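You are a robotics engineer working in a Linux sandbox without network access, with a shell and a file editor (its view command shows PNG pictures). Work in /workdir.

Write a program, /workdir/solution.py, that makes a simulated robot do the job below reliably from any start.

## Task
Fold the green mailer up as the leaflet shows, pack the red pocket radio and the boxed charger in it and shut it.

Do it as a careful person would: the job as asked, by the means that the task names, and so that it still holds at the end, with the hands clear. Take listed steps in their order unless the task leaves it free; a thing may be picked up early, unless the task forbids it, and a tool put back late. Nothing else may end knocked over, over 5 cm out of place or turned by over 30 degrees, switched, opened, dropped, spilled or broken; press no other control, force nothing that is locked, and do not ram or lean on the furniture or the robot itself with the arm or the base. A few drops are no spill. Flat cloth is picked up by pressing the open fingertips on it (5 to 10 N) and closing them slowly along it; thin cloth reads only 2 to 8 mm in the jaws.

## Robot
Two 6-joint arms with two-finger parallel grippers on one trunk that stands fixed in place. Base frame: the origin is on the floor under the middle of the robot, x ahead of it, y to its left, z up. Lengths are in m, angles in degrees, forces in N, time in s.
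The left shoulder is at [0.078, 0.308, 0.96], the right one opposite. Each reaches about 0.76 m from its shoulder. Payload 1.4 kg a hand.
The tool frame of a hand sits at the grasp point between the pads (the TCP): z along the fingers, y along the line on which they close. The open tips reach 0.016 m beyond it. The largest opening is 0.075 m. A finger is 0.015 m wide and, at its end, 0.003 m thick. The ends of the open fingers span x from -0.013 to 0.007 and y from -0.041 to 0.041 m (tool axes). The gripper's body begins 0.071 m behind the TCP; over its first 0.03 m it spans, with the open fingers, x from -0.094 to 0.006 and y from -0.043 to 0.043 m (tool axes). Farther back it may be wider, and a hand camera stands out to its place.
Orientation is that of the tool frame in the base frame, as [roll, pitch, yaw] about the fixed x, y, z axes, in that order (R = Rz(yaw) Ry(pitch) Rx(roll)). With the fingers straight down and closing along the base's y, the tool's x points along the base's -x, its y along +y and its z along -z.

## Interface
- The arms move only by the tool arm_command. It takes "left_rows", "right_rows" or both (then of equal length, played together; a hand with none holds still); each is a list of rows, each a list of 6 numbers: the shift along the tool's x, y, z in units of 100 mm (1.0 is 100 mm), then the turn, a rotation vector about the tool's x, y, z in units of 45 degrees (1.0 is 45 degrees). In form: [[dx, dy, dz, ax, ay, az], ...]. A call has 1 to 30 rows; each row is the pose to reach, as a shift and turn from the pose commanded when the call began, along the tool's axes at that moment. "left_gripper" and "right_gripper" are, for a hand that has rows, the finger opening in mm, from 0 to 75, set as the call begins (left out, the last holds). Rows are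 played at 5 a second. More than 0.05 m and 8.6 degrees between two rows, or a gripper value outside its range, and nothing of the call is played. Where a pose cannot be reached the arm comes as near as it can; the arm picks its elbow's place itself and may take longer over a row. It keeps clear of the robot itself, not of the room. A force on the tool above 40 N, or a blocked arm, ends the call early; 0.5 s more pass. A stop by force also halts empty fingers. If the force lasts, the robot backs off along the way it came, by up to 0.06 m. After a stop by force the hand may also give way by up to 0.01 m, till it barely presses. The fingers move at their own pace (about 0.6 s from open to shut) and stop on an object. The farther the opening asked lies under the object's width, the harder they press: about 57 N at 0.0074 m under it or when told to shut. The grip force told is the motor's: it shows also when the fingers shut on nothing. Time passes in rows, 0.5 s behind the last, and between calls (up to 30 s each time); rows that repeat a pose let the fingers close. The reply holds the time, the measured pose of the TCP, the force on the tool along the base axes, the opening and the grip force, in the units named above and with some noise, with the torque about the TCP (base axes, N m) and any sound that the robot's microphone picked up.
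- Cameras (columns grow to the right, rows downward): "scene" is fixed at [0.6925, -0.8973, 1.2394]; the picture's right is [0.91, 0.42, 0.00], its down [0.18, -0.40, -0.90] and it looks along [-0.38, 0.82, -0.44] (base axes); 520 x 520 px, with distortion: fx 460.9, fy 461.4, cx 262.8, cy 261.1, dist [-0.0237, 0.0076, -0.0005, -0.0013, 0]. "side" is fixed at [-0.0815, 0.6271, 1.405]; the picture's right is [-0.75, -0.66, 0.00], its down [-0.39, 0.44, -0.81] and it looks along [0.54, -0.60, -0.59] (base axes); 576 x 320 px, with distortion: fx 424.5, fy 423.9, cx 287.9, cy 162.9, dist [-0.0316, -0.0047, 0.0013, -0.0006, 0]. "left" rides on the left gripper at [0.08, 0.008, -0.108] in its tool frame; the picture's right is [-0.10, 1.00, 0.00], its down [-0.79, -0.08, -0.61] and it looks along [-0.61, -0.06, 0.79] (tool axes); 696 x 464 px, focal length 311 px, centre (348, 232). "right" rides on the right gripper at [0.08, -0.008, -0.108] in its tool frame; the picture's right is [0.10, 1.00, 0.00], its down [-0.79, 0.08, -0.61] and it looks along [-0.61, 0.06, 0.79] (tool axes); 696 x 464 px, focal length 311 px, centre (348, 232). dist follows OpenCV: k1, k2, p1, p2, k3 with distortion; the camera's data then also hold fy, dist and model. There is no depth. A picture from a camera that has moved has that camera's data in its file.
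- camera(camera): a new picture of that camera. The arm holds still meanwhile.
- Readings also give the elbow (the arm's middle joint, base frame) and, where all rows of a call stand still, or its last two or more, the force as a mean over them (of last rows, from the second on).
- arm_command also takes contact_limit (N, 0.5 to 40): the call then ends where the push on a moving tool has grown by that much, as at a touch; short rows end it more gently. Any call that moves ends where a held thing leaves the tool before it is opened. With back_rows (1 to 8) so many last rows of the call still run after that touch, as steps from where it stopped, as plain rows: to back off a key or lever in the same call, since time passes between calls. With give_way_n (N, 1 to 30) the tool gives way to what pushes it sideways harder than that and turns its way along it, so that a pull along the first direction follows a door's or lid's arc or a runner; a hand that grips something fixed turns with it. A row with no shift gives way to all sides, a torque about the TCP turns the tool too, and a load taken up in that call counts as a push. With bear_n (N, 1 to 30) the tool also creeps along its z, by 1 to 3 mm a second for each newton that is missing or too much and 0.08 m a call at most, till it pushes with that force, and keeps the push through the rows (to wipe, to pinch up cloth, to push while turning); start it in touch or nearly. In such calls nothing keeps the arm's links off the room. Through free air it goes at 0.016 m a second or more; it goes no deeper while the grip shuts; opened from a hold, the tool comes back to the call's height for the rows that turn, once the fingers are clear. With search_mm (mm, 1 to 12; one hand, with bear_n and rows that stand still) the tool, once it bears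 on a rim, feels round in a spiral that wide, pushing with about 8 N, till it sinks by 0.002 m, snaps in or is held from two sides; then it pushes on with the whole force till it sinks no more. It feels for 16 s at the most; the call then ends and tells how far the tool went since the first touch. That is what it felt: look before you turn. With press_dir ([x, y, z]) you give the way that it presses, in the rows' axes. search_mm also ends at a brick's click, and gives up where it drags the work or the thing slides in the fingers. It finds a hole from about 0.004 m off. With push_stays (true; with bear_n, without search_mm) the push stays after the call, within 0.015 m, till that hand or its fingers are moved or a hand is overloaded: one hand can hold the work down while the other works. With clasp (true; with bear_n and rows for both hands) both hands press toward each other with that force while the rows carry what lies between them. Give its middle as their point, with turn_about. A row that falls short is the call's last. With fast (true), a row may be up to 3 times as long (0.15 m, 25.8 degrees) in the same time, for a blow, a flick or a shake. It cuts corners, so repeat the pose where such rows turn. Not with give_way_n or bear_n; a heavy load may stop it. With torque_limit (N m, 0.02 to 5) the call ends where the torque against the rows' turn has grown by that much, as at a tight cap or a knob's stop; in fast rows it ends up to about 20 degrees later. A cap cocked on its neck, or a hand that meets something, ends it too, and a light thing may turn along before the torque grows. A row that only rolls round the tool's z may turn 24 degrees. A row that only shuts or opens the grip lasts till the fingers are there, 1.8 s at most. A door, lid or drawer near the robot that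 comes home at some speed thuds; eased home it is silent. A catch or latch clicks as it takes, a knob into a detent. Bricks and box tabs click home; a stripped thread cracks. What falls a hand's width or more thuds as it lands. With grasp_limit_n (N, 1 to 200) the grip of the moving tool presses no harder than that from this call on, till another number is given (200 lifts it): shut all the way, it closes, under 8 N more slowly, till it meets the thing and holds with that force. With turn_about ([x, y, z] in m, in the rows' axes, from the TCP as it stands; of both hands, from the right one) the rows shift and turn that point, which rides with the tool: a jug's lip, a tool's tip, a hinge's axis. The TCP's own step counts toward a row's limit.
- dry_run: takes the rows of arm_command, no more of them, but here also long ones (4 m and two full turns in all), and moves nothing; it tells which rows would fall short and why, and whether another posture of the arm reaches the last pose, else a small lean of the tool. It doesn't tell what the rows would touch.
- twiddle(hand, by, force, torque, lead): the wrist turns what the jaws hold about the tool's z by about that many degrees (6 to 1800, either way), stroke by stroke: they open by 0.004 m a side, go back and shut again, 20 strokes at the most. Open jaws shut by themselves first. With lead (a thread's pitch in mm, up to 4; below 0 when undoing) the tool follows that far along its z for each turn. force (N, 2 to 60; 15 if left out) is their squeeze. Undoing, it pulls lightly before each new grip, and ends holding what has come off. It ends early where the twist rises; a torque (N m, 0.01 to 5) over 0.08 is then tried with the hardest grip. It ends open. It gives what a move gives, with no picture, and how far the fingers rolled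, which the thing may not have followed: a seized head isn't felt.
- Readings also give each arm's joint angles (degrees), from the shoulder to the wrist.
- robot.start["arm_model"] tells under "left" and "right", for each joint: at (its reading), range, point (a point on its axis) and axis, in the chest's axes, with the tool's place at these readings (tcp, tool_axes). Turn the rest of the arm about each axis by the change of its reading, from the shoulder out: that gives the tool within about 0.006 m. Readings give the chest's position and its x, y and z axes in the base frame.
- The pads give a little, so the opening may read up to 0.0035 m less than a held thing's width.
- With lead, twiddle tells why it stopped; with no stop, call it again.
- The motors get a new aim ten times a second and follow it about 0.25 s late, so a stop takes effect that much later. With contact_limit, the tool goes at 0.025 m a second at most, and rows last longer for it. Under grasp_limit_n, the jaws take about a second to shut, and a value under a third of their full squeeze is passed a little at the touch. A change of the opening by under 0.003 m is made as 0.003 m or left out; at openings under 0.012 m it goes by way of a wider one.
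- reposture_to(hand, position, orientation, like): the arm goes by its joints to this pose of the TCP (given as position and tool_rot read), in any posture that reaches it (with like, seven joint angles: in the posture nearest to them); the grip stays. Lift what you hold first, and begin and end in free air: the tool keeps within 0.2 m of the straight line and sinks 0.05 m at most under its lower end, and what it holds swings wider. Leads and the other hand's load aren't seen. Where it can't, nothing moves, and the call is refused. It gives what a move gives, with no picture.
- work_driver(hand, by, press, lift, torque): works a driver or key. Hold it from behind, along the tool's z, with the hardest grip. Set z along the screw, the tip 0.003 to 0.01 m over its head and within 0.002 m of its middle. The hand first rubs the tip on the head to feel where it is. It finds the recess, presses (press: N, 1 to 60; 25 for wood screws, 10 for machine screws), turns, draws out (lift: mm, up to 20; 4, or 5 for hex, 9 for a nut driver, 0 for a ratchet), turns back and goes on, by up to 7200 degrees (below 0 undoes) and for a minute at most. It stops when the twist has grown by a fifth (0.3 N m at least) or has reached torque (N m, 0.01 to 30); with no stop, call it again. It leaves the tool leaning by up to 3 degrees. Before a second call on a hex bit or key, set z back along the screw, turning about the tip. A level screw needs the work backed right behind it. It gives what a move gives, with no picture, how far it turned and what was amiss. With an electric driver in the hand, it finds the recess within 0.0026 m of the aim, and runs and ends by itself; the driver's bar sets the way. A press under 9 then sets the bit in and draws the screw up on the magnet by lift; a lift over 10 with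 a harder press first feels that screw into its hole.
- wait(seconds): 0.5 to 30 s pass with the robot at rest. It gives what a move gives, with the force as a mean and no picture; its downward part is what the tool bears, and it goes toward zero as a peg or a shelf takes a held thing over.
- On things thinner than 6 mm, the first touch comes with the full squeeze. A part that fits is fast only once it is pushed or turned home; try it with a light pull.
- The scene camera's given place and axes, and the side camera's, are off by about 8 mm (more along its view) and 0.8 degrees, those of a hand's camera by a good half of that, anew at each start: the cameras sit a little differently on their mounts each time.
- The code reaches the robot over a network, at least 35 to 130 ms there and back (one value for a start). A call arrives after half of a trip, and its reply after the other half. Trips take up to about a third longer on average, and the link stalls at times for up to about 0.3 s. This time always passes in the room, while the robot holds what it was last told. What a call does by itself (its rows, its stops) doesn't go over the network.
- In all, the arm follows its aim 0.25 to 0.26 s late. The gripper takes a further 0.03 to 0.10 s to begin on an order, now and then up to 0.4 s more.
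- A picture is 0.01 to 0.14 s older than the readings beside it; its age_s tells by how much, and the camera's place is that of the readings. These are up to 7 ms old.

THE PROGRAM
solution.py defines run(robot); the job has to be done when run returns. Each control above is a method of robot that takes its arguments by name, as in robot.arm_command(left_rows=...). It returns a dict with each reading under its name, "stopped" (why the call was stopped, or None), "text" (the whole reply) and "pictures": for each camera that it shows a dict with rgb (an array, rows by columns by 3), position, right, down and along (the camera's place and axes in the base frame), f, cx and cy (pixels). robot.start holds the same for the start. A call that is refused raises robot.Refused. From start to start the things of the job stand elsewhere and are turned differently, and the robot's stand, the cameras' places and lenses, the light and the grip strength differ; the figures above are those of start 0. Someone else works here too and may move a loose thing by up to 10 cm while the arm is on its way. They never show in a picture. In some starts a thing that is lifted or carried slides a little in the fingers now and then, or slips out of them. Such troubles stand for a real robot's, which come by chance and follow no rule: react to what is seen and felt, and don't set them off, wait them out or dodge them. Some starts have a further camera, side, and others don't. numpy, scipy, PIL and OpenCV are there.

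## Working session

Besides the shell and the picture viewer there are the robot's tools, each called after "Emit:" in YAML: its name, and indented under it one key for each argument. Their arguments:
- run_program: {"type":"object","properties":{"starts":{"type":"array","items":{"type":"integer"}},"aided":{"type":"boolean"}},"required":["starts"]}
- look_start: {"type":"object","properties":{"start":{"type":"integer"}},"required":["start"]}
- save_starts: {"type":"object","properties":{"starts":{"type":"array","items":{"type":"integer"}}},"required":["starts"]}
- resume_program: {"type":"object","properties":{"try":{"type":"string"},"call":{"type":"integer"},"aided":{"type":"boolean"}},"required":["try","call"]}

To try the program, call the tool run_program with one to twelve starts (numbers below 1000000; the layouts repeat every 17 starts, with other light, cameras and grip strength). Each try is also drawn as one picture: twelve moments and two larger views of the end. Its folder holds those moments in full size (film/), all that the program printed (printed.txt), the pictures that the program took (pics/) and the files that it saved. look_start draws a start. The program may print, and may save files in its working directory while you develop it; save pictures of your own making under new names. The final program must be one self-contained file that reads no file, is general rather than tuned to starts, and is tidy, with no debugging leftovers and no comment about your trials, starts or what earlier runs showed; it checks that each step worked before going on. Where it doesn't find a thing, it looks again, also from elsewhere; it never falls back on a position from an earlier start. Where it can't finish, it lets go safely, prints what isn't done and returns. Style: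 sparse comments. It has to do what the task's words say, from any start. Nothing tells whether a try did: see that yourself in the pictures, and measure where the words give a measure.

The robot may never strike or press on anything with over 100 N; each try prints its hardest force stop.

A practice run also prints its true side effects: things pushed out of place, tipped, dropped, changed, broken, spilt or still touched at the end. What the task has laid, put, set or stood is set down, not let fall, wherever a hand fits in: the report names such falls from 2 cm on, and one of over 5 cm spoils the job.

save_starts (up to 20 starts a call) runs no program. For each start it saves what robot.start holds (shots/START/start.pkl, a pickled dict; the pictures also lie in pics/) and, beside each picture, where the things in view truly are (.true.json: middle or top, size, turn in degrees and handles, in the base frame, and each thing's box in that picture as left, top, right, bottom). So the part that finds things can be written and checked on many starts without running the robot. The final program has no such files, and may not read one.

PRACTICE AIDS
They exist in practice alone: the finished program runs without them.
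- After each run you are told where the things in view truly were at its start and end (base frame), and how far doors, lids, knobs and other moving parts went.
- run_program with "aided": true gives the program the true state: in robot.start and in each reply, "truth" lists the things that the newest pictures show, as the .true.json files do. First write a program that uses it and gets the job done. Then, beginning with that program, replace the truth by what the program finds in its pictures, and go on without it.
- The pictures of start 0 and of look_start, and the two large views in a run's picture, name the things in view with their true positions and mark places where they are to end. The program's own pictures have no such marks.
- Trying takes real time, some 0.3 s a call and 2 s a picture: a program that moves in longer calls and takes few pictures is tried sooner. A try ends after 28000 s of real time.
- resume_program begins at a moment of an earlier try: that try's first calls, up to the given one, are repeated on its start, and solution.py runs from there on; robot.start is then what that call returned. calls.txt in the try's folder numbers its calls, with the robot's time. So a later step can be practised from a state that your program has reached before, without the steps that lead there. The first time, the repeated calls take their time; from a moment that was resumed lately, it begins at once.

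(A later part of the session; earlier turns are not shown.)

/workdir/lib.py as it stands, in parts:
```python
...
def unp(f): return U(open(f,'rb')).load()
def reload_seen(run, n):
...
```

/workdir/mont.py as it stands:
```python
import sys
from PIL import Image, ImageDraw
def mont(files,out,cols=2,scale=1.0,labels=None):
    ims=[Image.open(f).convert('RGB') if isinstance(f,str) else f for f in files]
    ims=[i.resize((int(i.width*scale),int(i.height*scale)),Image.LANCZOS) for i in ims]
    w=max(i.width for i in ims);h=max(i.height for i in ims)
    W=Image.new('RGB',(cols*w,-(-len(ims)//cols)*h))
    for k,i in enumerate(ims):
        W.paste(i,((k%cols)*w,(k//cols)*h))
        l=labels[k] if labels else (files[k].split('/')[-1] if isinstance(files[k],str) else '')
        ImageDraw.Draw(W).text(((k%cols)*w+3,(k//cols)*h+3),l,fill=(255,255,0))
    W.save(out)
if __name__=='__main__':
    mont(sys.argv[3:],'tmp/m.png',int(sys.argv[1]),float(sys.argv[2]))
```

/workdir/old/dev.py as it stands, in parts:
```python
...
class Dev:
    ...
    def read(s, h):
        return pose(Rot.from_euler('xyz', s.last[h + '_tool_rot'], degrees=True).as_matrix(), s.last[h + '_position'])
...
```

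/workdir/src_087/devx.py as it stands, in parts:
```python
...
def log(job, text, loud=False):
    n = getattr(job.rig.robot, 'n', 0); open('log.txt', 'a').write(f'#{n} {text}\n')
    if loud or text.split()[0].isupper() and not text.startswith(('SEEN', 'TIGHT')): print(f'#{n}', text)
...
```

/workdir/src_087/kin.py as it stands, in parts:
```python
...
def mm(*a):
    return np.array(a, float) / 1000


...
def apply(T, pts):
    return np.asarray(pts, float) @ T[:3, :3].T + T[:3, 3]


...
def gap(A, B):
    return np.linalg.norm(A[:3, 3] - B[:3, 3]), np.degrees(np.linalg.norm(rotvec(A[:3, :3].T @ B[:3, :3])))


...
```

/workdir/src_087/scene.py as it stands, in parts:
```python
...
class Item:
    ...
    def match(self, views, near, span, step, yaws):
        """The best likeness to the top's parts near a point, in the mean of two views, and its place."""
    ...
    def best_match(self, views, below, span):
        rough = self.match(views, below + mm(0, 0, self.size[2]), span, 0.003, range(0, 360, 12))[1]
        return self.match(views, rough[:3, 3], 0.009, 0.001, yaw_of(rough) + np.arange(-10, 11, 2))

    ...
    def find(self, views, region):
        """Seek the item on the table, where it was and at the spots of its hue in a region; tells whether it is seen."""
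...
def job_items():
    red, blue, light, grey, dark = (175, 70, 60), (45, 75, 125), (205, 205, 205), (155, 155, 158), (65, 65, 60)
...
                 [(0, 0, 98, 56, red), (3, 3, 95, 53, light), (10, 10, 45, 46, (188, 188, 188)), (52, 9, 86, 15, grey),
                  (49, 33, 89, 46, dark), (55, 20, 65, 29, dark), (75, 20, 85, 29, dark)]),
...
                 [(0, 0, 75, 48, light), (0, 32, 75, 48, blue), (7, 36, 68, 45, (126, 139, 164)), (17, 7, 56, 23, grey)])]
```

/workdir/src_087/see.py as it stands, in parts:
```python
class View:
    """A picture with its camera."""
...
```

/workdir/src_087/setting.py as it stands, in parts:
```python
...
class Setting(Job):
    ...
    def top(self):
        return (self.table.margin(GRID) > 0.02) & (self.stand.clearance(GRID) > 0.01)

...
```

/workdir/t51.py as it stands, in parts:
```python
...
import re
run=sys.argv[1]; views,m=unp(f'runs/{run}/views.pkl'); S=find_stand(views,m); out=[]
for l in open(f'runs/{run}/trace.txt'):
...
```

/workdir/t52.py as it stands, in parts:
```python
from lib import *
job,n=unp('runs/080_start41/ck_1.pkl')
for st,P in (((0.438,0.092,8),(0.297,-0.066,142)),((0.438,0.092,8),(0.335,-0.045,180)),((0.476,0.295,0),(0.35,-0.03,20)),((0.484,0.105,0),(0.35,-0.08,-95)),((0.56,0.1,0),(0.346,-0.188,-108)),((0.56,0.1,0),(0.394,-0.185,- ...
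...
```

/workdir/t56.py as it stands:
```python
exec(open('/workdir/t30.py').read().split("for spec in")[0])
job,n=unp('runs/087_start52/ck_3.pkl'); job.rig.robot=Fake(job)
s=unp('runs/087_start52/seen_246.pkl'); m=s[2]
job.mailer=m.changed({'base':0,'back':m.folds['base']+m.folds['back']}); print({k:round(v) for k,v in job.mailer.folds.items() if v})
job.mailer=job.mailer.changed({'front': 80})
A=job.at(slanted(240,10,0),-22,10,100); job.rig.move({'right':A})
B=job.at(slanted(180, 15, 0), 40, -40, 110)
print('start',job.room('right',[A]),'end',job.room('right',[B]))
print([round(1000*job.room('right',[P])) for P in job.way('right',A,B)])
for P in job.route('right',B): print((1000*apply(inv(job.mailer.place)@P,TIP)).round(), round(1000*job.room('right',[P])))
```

View /workdir/tmp/m.png

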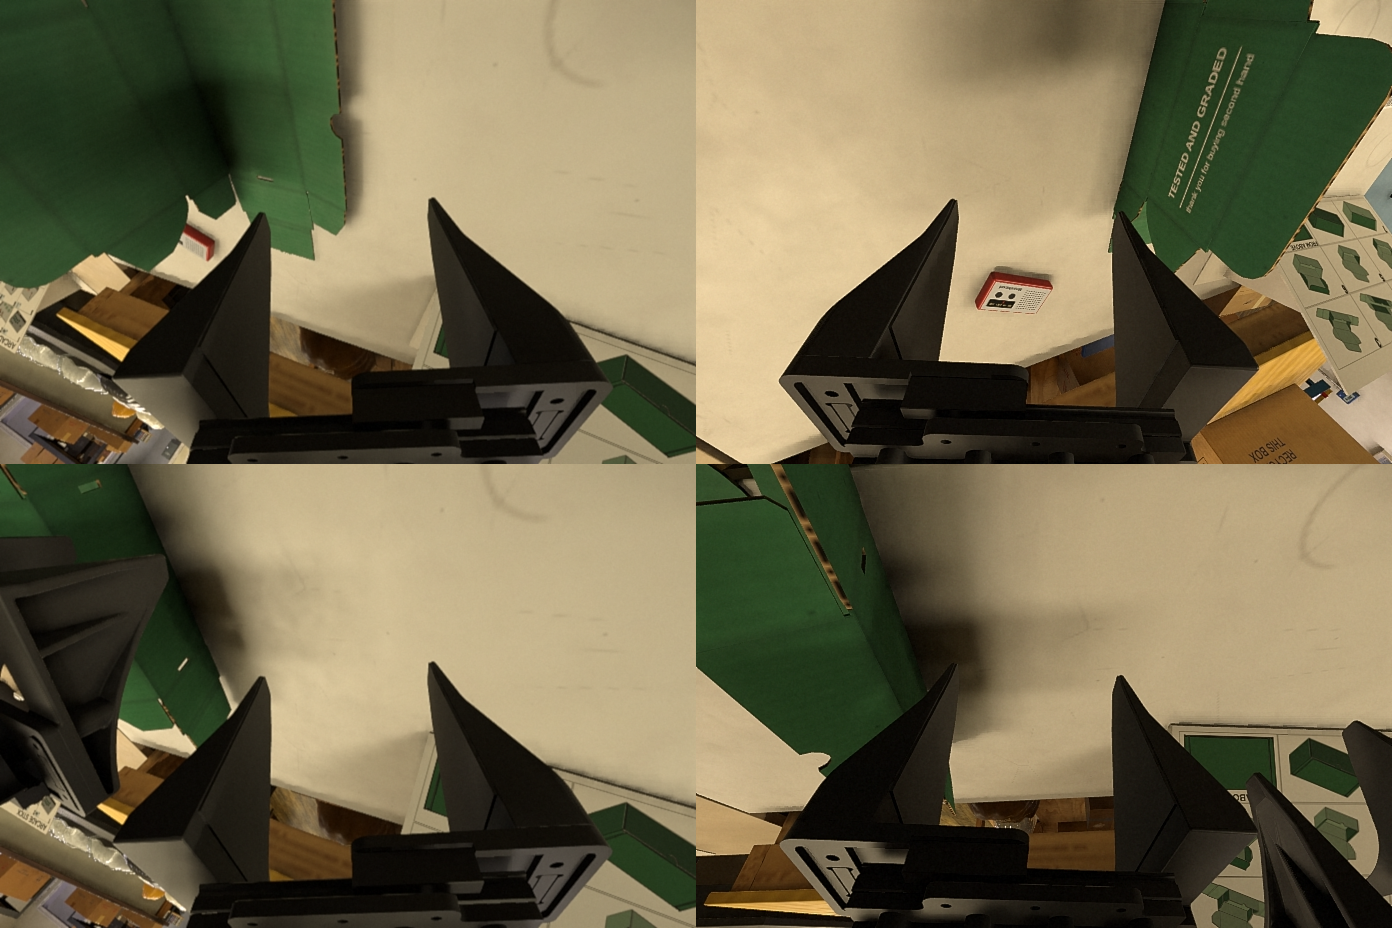

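```bash
cd /workdir && sed -i "s/job.rig.move({'right':A})/job.arms['right'].wanted=job.arms['right'].reading_for(A)/" t56.py && python3 t56.py; python3 t40.py 087_start43 468 469 472 476; sed -n '/^class Item/,$p' src/scene.py; sed -n 3,8p src/calib.py
```

```text
{'front': 17, 'back': 84, 'lid': 7, 'right back ear': -8, 'left back ear': -4}
start -0.03269162998834489 end 0.034114659708873424
[-21, -9, 2, 13, 24, 34]
[-12.   2. 102.] -21
[ -1.  -7. 103.] -9
[  9. -15. 105.] 2
[ 19. -23. 107.] 13
[ 30. -32. 108.] 24
[ 40. -40. 110.] 34
class Item:
    """A small box on the table: its size in mm, its hue, a rough drawing of its top, and its place with x along its length."""
    LIKENESS, SHADED, BLUR = 0.67, 0.56, 0.0018

    def __init__(self, name, size, hue, parts, drawing):
        self.name, self.size, self.hue, self.place = name, vec(*size), vec(*hue), None
        self.top, self.parts = np.zeros((size[1], size[0], 3), np.float32), np.zeros((len(parts), size[1], size[0]), np.float32)
        for x0, y0, x1, y1, colour in drawing:
            self.top[y0:y1, x0:x1] = colour
        for part, (x0, y0, x1, y1) in zip(self.parts, parts):
            part[y0:y1, x0:x1] = 1

    def match(self, views, near, span, step, yaws):
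        """The best likeness to the top's parts near a point, in the mean of two views, and its place."""
        size = tuple(2 * round(n / step / 2000 - 0.5) + 1 for n in self.size[:2])
        drawing = shades(cv2.resize(cv2.GaussianBlur(self.top, (0, 0), 1000 * self.BLUR), size, interpolation=cv2.INTER_AREA))
        half, parts = int((span + 0.06) / step), [cv2.resize(part, size, interpolation=cv2.INTER_AREA) for part in self.parts]
        line = np.arange(-half, half + 1) * step
        pts = np.stack(np.meshgrid(line, line, [0]), -1)[:, :, 0] + near
        patches = [shades(view.flattened(pts, self.BLUR)) for view in views]
        inside, best = np.hypot(*np.meshgrid(line, line)) < span, (-1.0, 0, 0, 0)
        for yaw in yaws:
            turned = [cv2.warpAffine(patch, cv2.getRotationMatrix2D((half, half), yaw, 1), patch.shape[:2]) for patch in patches]
            scores = [np.mean([correlation(patch, drawing, part) for part in parts], 0) for patch in turned]
            score = np.sort(scores, 0)[-2:].mean(0) * inside
            i, j = np.unravel_index(score.argmax(), score.shape)
            best = max(best, (score[i, j], yaw, line[j], line[i]))
        return best[0], pose(turn(UP, best[1]), near) @ pose(p=(*best[2:], 0))

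    def best_match(self, views, below, span):
        rough = self.match(views, below + mm(0, 0, self.size[2]), span, 0.003, range(0, 360, 12))[1]
        return self.match(views, rough[:3, 3], 0.009, 0.001, yaw_of(rough) + np.arange(-10, 11, 2))

    def corners(self, place):
        return apply(place, vec((1, 1, 0), (-1, 1, 0), (-1, -1, 0), (1, -1, 0)) * self.size / 2000)

    def apart(self, distance, place):
        """The least value of a map of distances under the item at a place."""
        corners = self.corners(place)
        return distance[cell_of((corners[:, None] + corners) / 2)].min()

    def coloured(self, view, height):
        """Cells near small spots of the item's hue."""
        bright = view.rgb.max(-1)
        mask = (shades(view.rgb.astype(np.float32))[..., 1:] @ self.hue > 1) & (bright > min(70, np.percentile(bright, 80) / 3))
        spots = from_above(view, cv2.blur(mask.astype(np.float32), (3, 3)), height)
        _, labels, boxes, _ = cv2.connectedComponentsWithStats((spots > 0.05).astype(np.uint8))
        return cv2.GaussianBlur(spots * (boxes[:, 2:4].max(1) < 0.17 / CELL)[labels], (0, 0), 4)

    def find(self, views, region):
        """Seek the item on the table, where it was and at the spots of its hue in a region; tells whether it is seen."""
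        height = self.size[2] / 1000
        marks = [self.coloured(view, height) for view in views]
        votes, best = np.sum(marks, 0) * region, self.LIKENESS
        guesses = [] if self.place is None else [(views, vec(*self.place[:2, 3], TABLE), 0.02)]
        while len(guesses) < 5 and votes.max() > 0.03:
            cell = np.unravel_index(votes.argmax(), votes.shape)
            guesses.append(([view for view, mark in zip(views, marks) if mark[cell] > 0.2 * votes[cell] / len(views)], GRID[cell], 0.07))
            votes = votes * (np.linalg.norm(GRID - GRID[cell], axis=-1) > 0.09)
        self.scores = []  #D
        for showing, near, span in guesses:
            likeness, top = self.best_match(showing, near, span)
            self.scores.append(round(float(likeness), 2))  #D
            if likeness > best and region[cell_of(top[:3, 3])]:
                best, self.place = likeness, on_table(*top[:2, 3], yaw_of(top))
        return best > self.LIKENESS


def job_items():
    red, blue, light, grey, dark = (175, 70, 60), (45, 75, 125), (205, 205, 205), (155, 155, 158), (65, 65, 60)
    return [Item('radio', (98, 56, 18), (2, 0), [(1, 1, 97, 55), (46, 6, 92, 50)],
                 [(0, 0, 98, 56, red), (3, 3, 95, 53, light), (10, 10, 45, 46, (188, 188, 188)), (52, 9, 86, 15, grey),
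                  (49, 33, 89, 46, dark), (55, 20, 65, 29, dark), (75, 20, 85, 29, dark)]),
            Item('charger', (75, 48, 17), (-5, 5), [(3, 3, 72, 45), (5, 3, 70, 28)],
                 [(0, 0, 75, 48, light), (0, 32, 75, 48, blue), (7, 36, 68, 45, (126, 139, 164)), (17, 7, 56, 23, grey)])]
HAND_HULL = np.array([(x, s * y, z) for s in (1, -1) for x, y, z in (
    (0, 41, 16), (-80, 60, -60), (6, 60, -60), (-94, 60, -100), (6, 60, -100), (105, 30, -95), (105, 30, -140),
    (-80, 35, -200), (-10, 35, -200))]) / 1000
CAMERA = mm(80, 0, -108)
HULL_POINTS = (HAND_HULL[:, None] + HAND_HULL).reshape(-1, 3) / 2
HULL_PLANES = ConvexHull(HAND_HULL).equations
```

View /workdir/tmp/m.png

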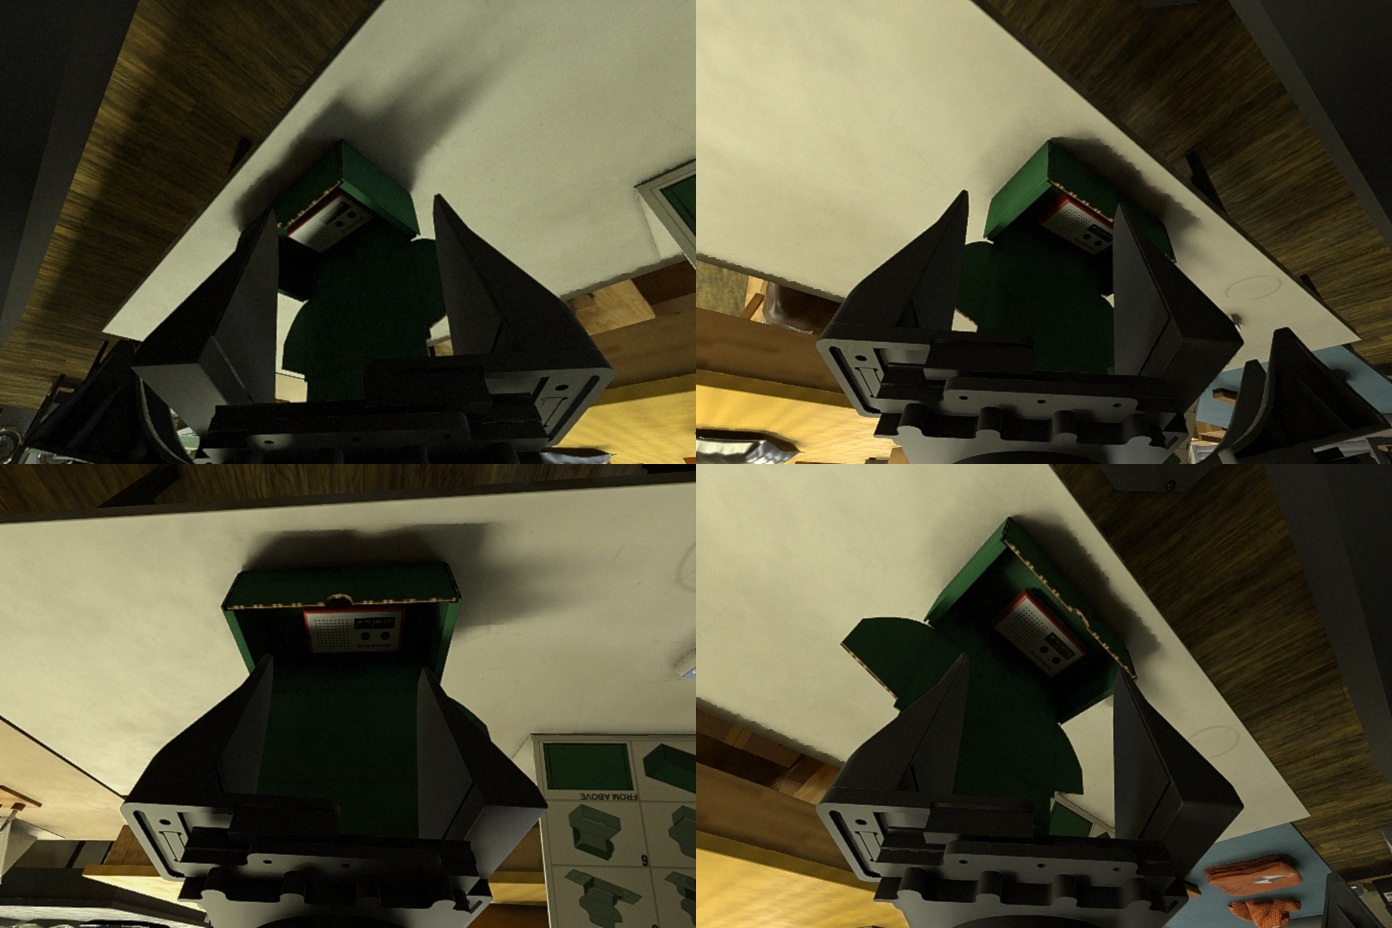

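```bash
cd /workdir && sed -n '/^def shades/,/^class Item/p' src/scene.py; sed -n '/^class View/,/^def /p' src/see.py | head -70; grep -h "in box" runs/087_*/log.txt | tr '\n' ' '
```

```text
def shades(rgb):
    """Brightness and two hues, free of the light's strength and cast but for a constant."""
    r, g, b = cv2.split(np.log(rgb + 25.0))
    return cv2.merge([(r + g + b) / 3, r - g, b - g])


def correlation(patch, drawing, part):
    """For each place in a patch, how like a part of the drawing it is."""
    weights = part / part.sum()
    drawing = drawing - np.tensordot(weights, drawing, 2)
    spread = cv2.filter2D((patch * patch).sum(-1), -1, weights) - (cv2.filter2D(patch, -1, weights) ** 2).sum(-1) + 0.004
    overlap = sum(cv2.filter2D(patch[..., k], -1, weights * drawing[..., k]) for k in range(3))
    return overlap / np.sqrt(spread * np.sum(weights[..., None] * drawing ** 2))


class Item:
class View:
    """A picture with its camera."""

    def __init__(self, picture, camera):
        self.camera, self.pose, self.tool = camera, camera_pose(picture), None
        self.rgb = np.ascontiguousarray(picture['rgb'], np.uint8)
        self.focal = vec(picture['f'], picture.get('fy', picture['f']))
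        self.centre = vec(picture['cx'], picture['cy']) - 0.5
        self.dist = picture.get('dist')
        r, g, b = cv2.split(cv2.GaussianBlur(self.rgb.astype(np.float32), (0, 0), 0.8))
        self.tint = g - r
        self.green = (g - np.maximum(r, b) > 0.2 * g + 3) & (g > 22)
        self.plain = (g - r < 0.1 * g) & (r > 75)

    def project(self, pts, camera=None):
        q = apply(inv(self.pose if camera is None else camera), pts)
        xy = q[..., :2] / np.maximum(q[..., 2:], 0.005)
        if self.dist is not None:
            k1, k2, p1, p2, k3 = self.dist
            x, y = xy[..., 0], xy[..., 1]
            r2 = np.minimum(x * x + y * y, 1.5)
            k = 1 + r2 * (k1 + r2 * (k2 + r2 * k3))
            xy = np.stack([x * k + 2 * p1 * x * y + p2 * (r2 + 2 * x * x),
                           y * k + p1 * (r2 + 2 * y * y) + 2 * p2 * x * y], -1)
        return np.clip(xy * self.focal + self.centre, -9000, 9000)

    def sample(self, image, uv, outside=0.0):
        return map_coordinates(np.asarray(image, np.float32), [uv[..., 1], uv[..., 0]], order=1, cval=outside)

    def flattened(self, pts, blur):
        """The colours at a grid of points, blurred over some length."""
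        distance = np.linalg.norm(pts[len(pts) // 2, len(pts) // 2] - self.pose[:3, 3])
        rgb = cv2.GaussianBlur(self.rgb.astype(np.float32), (0, 0), blur * self.focal[0] / distance)
        return cv2.remap(rgb, self.project(pts).astype(np.float32), None, cv2.INTER_LINEAR)

    def faces(self, mailer):
        """For each panel, the pose of the face that the camera sees."""
        out = {}
        for name, T in mailer.frames().items():
            facing = np.sign((self.pose[:3, 3] - T[:3, 3]) @ T[:3, 2])
            out[name] = T @ pose(p=mm(0, 0, facing * CARD / 2))
        return out

    def painted(self, polygons, scale=1):
        mask = np.zeros(np.array(self.green.shape) // scale, np.uint8)
        for pts in polygons:
            pts = clipped(pts, self.pose)
            if len(pts) > 2:
                cv2.fillPoly(mask, [np.round(((self.project(pts) + 0.5) / scale - 0.5) * 8).astype(np.int32)], 1, shift=3)
        return mask

    def silhouette(self, mailer):
        return self.painted([apply(T, CORNERS[name]) for name, T in self.faces(mailer).items()])

    def edges(self, mailer, reach):
        """Matches of the mailer's outline with the picture's green edges, sought up to reach pixels away."""
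        mask = cv2.morphologyEx(self.silhouette(mailer), cv2.MORPH_CLOSE, np.ones((7, 7), np.uint8))
        frames = mailer.frames()
        names, local, uv, tangent, outward = [], [], [], [], []
        for name, T in self.faces(mailer).items():
            pts, normals = RIMS[name]
            ahead = apply(inv(self.pose) @ T, pts)[:, 2] > 0.03
            pts, normals = pts[ahead], normals[ahead]
            here = self.project(apply(T, pts))
            names += [name] * len(pts)
            local.append(apply(inv(frames[name]) @ T, pts))
            uv.append(here)
            tangent.append(self.project(apply(T, pts + 0.001 * np.cross(UP, normals))) - here)
            outward.append(self.project(apply(T, pts + 0.001 * normals)) - here)
        local, uv, tangent, outward = map(np.vstack, (local, uv, tangent, outward))
#471 radio in box 0.74 #493 charger in box 0.73 #469 radio in box 0.35 #473 radio in box 0.75 #495 charger in box 0.74 #419 radio in box 0.83 #441 charger in box 0.78 #457 radio in box 0.72 #497 charger in box 0.72 #460 radio in box 0.82 #482 charger in box 0.79 #488 radio in box 0.77 #510 charger in box 0.73 #495 radio in box 0.81 #517 charger in box 0.76 #481 radio in box 0.81 #503 charger in box 0.65 #474 radio in box 0.65 #496 charger in box 0.70 #445 radio in box 0.68 #468 charger in box 0.72 
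```

```bash
cd /workdir && cat > t57.py <<'E'
from lib import *
import re
data=[]
for run in sorted(os.path.basename(r) for r in glob.glob('runs/08[017]_*')):
    L=open(f'runs/{run}/log.txt').read().split('\n'); last=None; pack=False; prev=None
    for l in L:
        if '--- packing' in l: pack=True
        if '--- the wings' in l: break
        if not pack: continue
        if ' SEEN ' in l: prev,last=last,int(l.split()[0][1:])
        m=re.match(r'#(\d+) (\w+) in box (\S+)',l)
        if m:
            k=m[2]=='charger'
            for n,pos in ((last,1),(prev,0)):
                try: views,_,after,*_=reload_seen(run,n)
                except Exception as e: print(run,n,e); continue
                data.append((run,n,int(k),pos,views,apply(after.place,mm(0,0,2.7+18*k))))
pickle.dump(data,open('tmp/inbox.pkl','wb')); print(len(data))
E
python3 t57.py; cat > t58.py <<'E'
from lib import *
data=unp('tmp/inbox.pkl'); items=job_items()
mode=sys.argv[1]
old=View.flattened
def flat(s,pts,blur):
    p=old(s,pts,blur); step=np.linalg.norm(pts[0,1]-pts[0,0])
    if mode=='gain':
        c=len(p)//2; r=int(0.04/step); return p*max(1,150/np.percentile(p[c-r:c+r,c-r:c+r].mean(-1),85))
    if mode.startswith('local'):
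        b=cv2.GaussianBlur(cv2.dilate(p.mean(-1),np.ones((int(0.012/step)+1,)*2,np.uint8)),(0,0),float(mode[5:])/1000/step)
        return p*np.maximum(1,170/(b+8))[...,None]
    return p
View.flattened=flat
out={}
for run,n,k,pos,views,below in data:
    out.setdefault((k,pos),[]).append(round(float(items[k].best_match(views,below,0.06)[0]),2))
for key,v in sorted(out.items()): print(mode,key,sorted(v))
E
(python3 t58.py old > tmp/a.txt; python3 t58.py local10 >> tmp/a.txt) & (python3 t58.py gain > tmp/b.txt;  python3 t58.py local20 >> tmp/b.txt); wait; cat tmp/a.txt tmp/b.txt
```

```text
106
old (0, 0) [0.4, 0.41, 0.41, 0.43, 0.44, 0.44, 0.45, 0.45, 0.45, 0.45, 0.45, 0.45, 0.45, 0.45, 0.46, 0.46, 0.46, 0.46, 0.46, 0.46, 0.46, 0.46, 0.46, 0.46, 0.46, 0.47, 0.47, 0.47]
old (0, 1) [0.35, 0.42, 0.43, 0.44, 0.45, 0.46, 0.46, 0.47, 0.65, 0.69, 0.7, 0.72, 0.74, 0.74, 0.75, 0.76, 0.76, 0.76, 0.78, 0.79, 0.81, 0.81, 0.81, 0.81, 0.82, 0.83, 0.83, 0.84]
old (1, 0) [0.38, 0.38, 0.38, 0.38, 0.38, 0.38, 0.38, 0.39, 0.39, 0.39, 0.4, 0.4, 0.4, 0.4, 0.4, 0.4, 0.4, 0.4, 0.41, 0.41, 0.41, 0.41, 0.42, 0.42, 0.42]
old (1, 1) [0.38, 0.39, 0.4, 0.4, 0.4, 0.59, 0.66, 0.69, 0.7, 0.7, 0.71, 0.71, 0.72, 0.72, 0.73, 0.73, 0.73, 0.73, 0.74, 0.74, 0.76, 0.78, 0.79, 0.79, 0.8]
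local10 (0, 0) [0.37, 0.44, 0.44, 0.45, 0.45, 0.45, 0.45, 0.46, 0.46, 0.46, 0.46, 0.46, 0.46, 0.46, 0.46, 0.46, 0.46, 0.46, 0.46, 0.46, 0.47, 0.47, 0.47, 0.47, 0.47, 0.47, 0.47, 0.49]
local10 (0, 1) [0.45, 0.46, 0.46, 0.46, 0.46, 0.46, 0.47, 0.67, 0.8, 0.81, 0.83, 0.83, 0.84, 0.84, 0.84, 0.86, 0.86, 0.86, 0.87, 0.87, 0.88, 0.88, 0.88, 0.89, 0.89, 0.89, 0.9, 0.9]
local10 (1, 0) [0.32, 0.32, 0.33, 0.33, 0.34, 0.34, 0.35, 0.35, 0.36, 0.37, 0.37, 0.38, 0.38, 0.38, 0.42, 0.45, 0.45, 0.45, 0.45, 0.46, 0.46, 0.46, 0.47, 0.47, 0.47]
local10 (1, 1) [0.32, 0.36, 0.42, 0.44, 0.46, 0.71, 0.73, 0.74, 0.75, 0.76, 0.76, 0.76, 0.77, 0.77, 0.77, 0.77, 0.78, 0.78, 0.79, 0.79, 0.8, 0.8, 0.8, 0.82, 0.83]
gain (0, 0) [0.41, 0.45, 0.45, 0.45, 0.46, 0.46, 0.47, 0.47, 0.47, 0.47, 0.47, 0.47, 0.47, 0.47, 0.47, 0.47, 0.47, 0.47, 0.47, 0.48, 0.48, 0.48, 0.48, 0.48, 0.48, 0.48, 0.48, 0.48]
gain (0, 1) [0.39, 0.45, 0.45, 0.46, 0.47, 0.47, 0.48, 0.48, 0.65, 0.69, 0.7, 0.72, 0.74, 0.74, 0.75, 0.76, 0.77, 0.77, 0.78, 0.8, 0.81, 0.81, 0.82, 0.82, 0.82, 0.84, 0.84, 0.84]
gain (1, 0) [0.37, 0.37, 0.37, 0.37, 0.38, 0.38, 0.39, 0.39, 0.39, 0.39, 0.39, 0.39, 0.39, 0.39, 0.4, 0.4, 0.4, 0.4, 0.4, 0.4, 0.4, 0.4, 0.41, 0.41, 0.42]
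gain (1, 1) [0.39, 0.39, 0.39, 0.4, 0.4, 0.6, 0.66, 0.69, 0.7, 0.7, 0.71, 0.71, 0.72, 0.72, 0.73, 0.73, 0.73, 0.73, 0.74, 0.74, 0.76, 0.78, 0.79, 0.79, 0.81]
local20 (0, 0) [0.38, 0.46, 0.46, 0.46, 0.46, 0.46, 0.46, 0.47, 0.47, 0.47, 0.47, 0.47, 0.47, 0.47, 0.47, 0.47, 0.47, 0.47, 0.47, 0.47, 0.47, 0.48, 0.48, 0.48, 0.48, 0.48, 0.48, 0.49]
local20 (0, 1) [0.47, 0.47, 0.47, 0.47, 0.47, 0.47, 0.47, 0.58, 0.77, 0.8, 0.8, 0.81, 0.83, 0.83, 0.83, 0.84, 0.84, 0.84, 0.84, 0.86, 0.86, 0.87, 0.87, 0.87, 0.87, 0.88, 0.88, 0.88]
local20 (1, 0) [0.35, 0.35, 0.36, 0.36, 0.36, 0.36, 0.36, 0.37, 0.37, 0.37, 0.38, 0.38, 0.38, 0.39, 0.42, 0.44, 0.44, 0.44, 0.44, 0.44, 0.45, 0.45, 0.45, 0.46, 0.46]
local20 (1, 1) [0.36, 0.4, 0.44, 0.44, 0.45, 0.7, 0.76, 0.77, 0.77, 0.77, 0.78, 0.78, 0.78, 0.79, 0.79, 0.79, 0.8, 0.8, 0.81, 0.81, 0.81, 0.81, 0.81, 0.83, 0.85]
```

```bash
cd /workdir && cat >> t58.py <<'E'
for run,n,k,pos,views,below in data:
    if pos and (s:=items[k].best_match(views,below,0.06)[0])<0.68: print(run,n,k,round(float(s),2))
E
python3 t58.py local10 | tail -14; grep -h -B1 "in box 0.[345]" runs/08[01]_*/log.txt | cut -c1-100 | head -30
```

```text
local10 (1, 1) [0.32, 0.36, 0.42, 0.44, 0.46, 0.71, 0.73, 0.74, 0.75, 0.76, 0.76, 0.76, 0.77, 0.77, 0.77, 0.77, 0.78, 0.78, 0.79, 0.79, 0.8, 0.8, 0.8, 0.82, 0.83]
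080_start35 438 0 0.46
080_start36 460 0 0.47
080_start36 481 1 0.44
080_start39 429 0 0.46
080_start39 459 1 0.46
080_start40 426 0 0.45
080_start41 444 0 0.46
080_start42 466 0 0.46
080_start42 487 1 0.42
080_start48 437 0 0.46
080_start48 458 1 0.36
081_start49 451 1 0.32
087_start43 467 0 0.67
#451 radio [ 495. -293.] -144 [0.65, 0.65, 0.65] err (array([2., 2.]), 0, 0.749, 0)
#466 radio in box 0.59
--
#484 charger [318. 371.] 16 [0.58, 0.58] err (array([-1., -1.]), 1, 0.748, 0)
#499 charger in box 0.44
--
#462 charger [435. 360.] -170 [0.58, 0.58] err (array([ 7., -1.]), 0, 0.748, 0)
#477 charger in box 0.38
--
#450 radio [ 495. -317.] -4 [0.64, 0.64, 0.64] err (array([3., 3.]), -1, 0.749, 0)
#465 radio in box 0.58
--
#506 charger [278. 484.] -108 [0.63, 0.63] err (array([-4.,  2.]), 1, 0.748, 0)
#521 charger in box 0.40
--
#440 radio [ 334. -426.] 10 [0.62, 0.63, 0.63] err (array([ 1., -2.]), 2, 0.749, 0)
#455 radio in box 0.54
--
#461 charger [326. 422.] 126 [0.62, 0.62] err (array([ 2., -0.]), 0, 0.748, 0)
#477 charger in box 0.45
--
#451 SEEN [367. -31.] -91 moved [-1.  0.] 0 mis 0.012>0.011 err [-7.0, -4.0, -1] 
#453 charger in box 0.39
```

```bash
cd /workdir && cat > t59.py <<'E'
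from lib import *
old=View.flattened
def flat(s,pts,blur):
    p=old(s,pts,blur); step=np.linalg.norm(pts[0,1]-pts[0,0])
    b=cv2.GaussianBlur(cv2.dilate(p.mean(-1),np.ones((int(0.012/step)+1,)*2,np.uint8)),(0,0),0.01/step)
    return p*np.maximum(1,170/(b+8))[...,None]
for r in sorted(glob.glob(sys.argv[1])):
    views,m=unp(r+'/views.pkl'); job,n=unp(r+'/ck_1.pkl'); o=[]
    for k in (0,1):
        for f in (old,flat):
            View.flattened=f; it=job_items()[k]; ok=it.find(views,job.top())
            o.append(f"{it.scores} d{1000*gap(it.place,job.items[k].place)[0] if ok else -1:.0f}")
    print(r[5:],' | '.join(o),flush=True)
E
python3 t59.py 'runs/087_*' > tmp/a.txt & python3 t59.py 'runs/081_*' > tmp/b.txt; wait; cat tmp/a.txt tmp/b.txt
```

```text
087_start40 [0.85, 0.85, 0.85, 0.47] d0 | [0.85, 0.85, 0.85, 0.46] d0 | [0.35, 0.44, 0.57, 0.86, 0.42] d0 | [0.36, 0.35, 0.58, 0.86, 0.42] d0
087_start43 [0.62, 0.9, 0.63, 0.55] d0 | [0.54, 0.9, 0.64, 0.54] d0 | [0.86, 0.44] d0 | [0.85, 0.39] d0
087_start45 [0.91, 0.9, 0.88, 0.56] d0 | [0.91, 0.9, 0.88, 0.56] d0 | [0.4, 0.39, 0.88, 0.34] d0 | [0.31, 0.38, 0.88, 0.3] d0
087_start47 [0.88, 0.88, 0.5, 0.88] d0 | [0.88, 0.89, 0.48, 0.88] d0 | [0.9, 0.44, 0.34, 0.54] d0 | [0.9, 0.47, 0.36, 0.55] d0
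087_start49 [0.91, 0.91, 0.64] d0 | [0.91, 0.91, 0.64] d0 | [0.47, 0.84, 0.36] d0 | [0.47, 0.84, 0.34] d0
087_start50 [0.83, 0.84, 0.5, 0.87] d0 | [0.84, 0.84, 0.52, 0.87] d0 | [0.38, 0.5, 0.85, 0.47, 0.5] d0 | [0.38, 0.46, 0.84, 0.43, 0.49] d0
087_start51 [0.91, 0.91, 0.91] d0 | [0.91, 0.91, 0.91] d0 | [0.46, 0.43, 0.67, 0.4, 0.49] d-1 | [0.55, 0.48, 0.67, 0.38, 0.54] d-1
087_start52 [0.79, 0.77, 0.78, 0.46, 0.48] d0 | [0.79, 0.78, 0.78, 0.41, 0.47] d1 | [0.84, 0.5, 0.46] d0 | [0.84, 0.51, 0.52] d0
087_start53 [0.9, 0.9, 0.51] d0 | [0.9, 0.91, 0.48] d0 | [0.44, 0.84, 0.4, 0.51] d0 | [0.38, 0.84, 0.3, 0.48] d0
087_start59 [0.6, 0.85, 0.85] d0 | [0.65, 0.85, 0.85] d0 | [0.46, 0.4, 0.43, 0.86, 0.51] d0 | [0.37, 0.44, 0.49, 0.86, 0.53] d0
087_start61 [0.87, 0.87, 0.5] d0 | [0.87, 0.87, 0.5] d0 | [0.47, 0.86, 0.4] d0 | [0.44, 0.86, 0.43] d0
087_start65 [0.88, 0.89, 0.89] d0 | [0.89, 0.89, 0.89] d0 | [0.31, 0.85, 0.33] d0 | [0.3, 0.84, 0.36] d1
081_start35 [0.88, 0.88, 0.51] d0 | [0.89, 0.89, 0.52] d0 | [0.85, 0.4, 0.53, 0.39] d0 | [0.83, 0.33, 0.48, 0.35] d0
081_start37 [0.9, 0.9] d0 | [0.9, 0.9] d1 | [0.47, 0.43, 0.49, 0.37, 0.73] d0 | [0.37, 0.42, 0.46, 0.31, 0.73] d0
081_start38 [0.87, 0.87] d0 | [0.87, 0.87] d0 | [0.51, 0.86] d0 | [0.49, 0.86] d0
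081_start39 [0.9, 0.91, 0.45] d0 | [0.91, 0.91, 0.46] d0 | [0.4, 0.86, 0.45, 0.31, 0.42] d0 | [0.4, 0.86, 0.41, 0.33, 0.44] d0
081_start40 [0.87, 0.85, 0.84] d0 | [0.87, 0.85, 0.84] d0 | [0.38, 0.43, 0.57, 0.86, 0.46] d0 | [0.36, 0.35, 0.59, 0.86, 0.45] d0
081_start41 [0.91, 0.91, 0.89, 0.49] d0 | [0.91, 0.91, 0.9, 0.52] d0 | [0.5, 0.38, 0.4, 0.77] d0 | [0.41, 0.32, 0.43, 0.77] d0
081_start43 [0.63, 0.9, 0.62, 0.55] d0 | [0.59, 0.9, 0.64, 0.55] d0 | [0.86, 0.36] d0 | [0.85, 0.34] d1
081_start44 [0.87, 0.87] d0 | [0.87, 0.87] d0 | [0.4, 0.41, 0.83] d0 | [0.33, 0.4, 0.83] d0
081_start45 [0.89, 0.89, 0.89, 0.56] d0 | [0.89, 0.89, 0.89, 0.56] d0 | [0.42, 0.39, 0.88, 0.34, 0.46] d0 | [0.33, 0.38, 0.88, 0.28, 0.39] d0
081_start46 [0.87, 0.89, 0.87, 0.47] d0 | [0.87, 0.89, 0.87, 0.51] d0 | [0.36, 0.85, 0.43, 0.33] d0 | [0.37, 0.85, 0.46, 0.31] d0
081_start49 [0.89, 0.55, 0.64, 0.66] d0 | [0.9, 0.54, 0.64, 0.67] d0 | [0.44, 0.84, 0.38] d0 | [0.48, 0.84, 0.36] d0
081_start50 [0.82, 0.85, 0.53, 0.87] d0 | [0.83, 0.86, 0.52, 0.87] d0 | [0.39, 0.5, 0.85, 0.33, 0.4] d0 | [0.4, 0.42, 0.84, 0.28, 0.38] d0
```

```bash
cd /workdir && sed -n '264,267p' runs/087_start52/calls.txt | cut -c1-300; for r in runs/087_*; do grep -A1 "unpin<front_wall" $r/trace.txt | tail -1 | awk '{printf "%s ", $4}'; done; echo; cat runs/08[17]_*/trace.txt | grep "^#[0-9]* travel" | awk '{n=substr($4,2)+0; if(n>=19){print $2}}' | sort | uniq -c | sort -rn | head -20
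```

```text
264 468.1 s arm_command
265 470.7 s arm_command
266 476.6 s arm_command
267 476.8 s camera
n8 n8 n8 n8 n8 n8 n8 n26 n8 n8 n8 n8 
    143 travel<<lambda><attempt
     20 travel<views_of<seek
      8 travel<pick_up<clear_table
      2 travel<pick_up<bring
      1 travel<stand_off<walls_reach
      1 travel<drag<tow
      1 travel<carry<<lambda>
```

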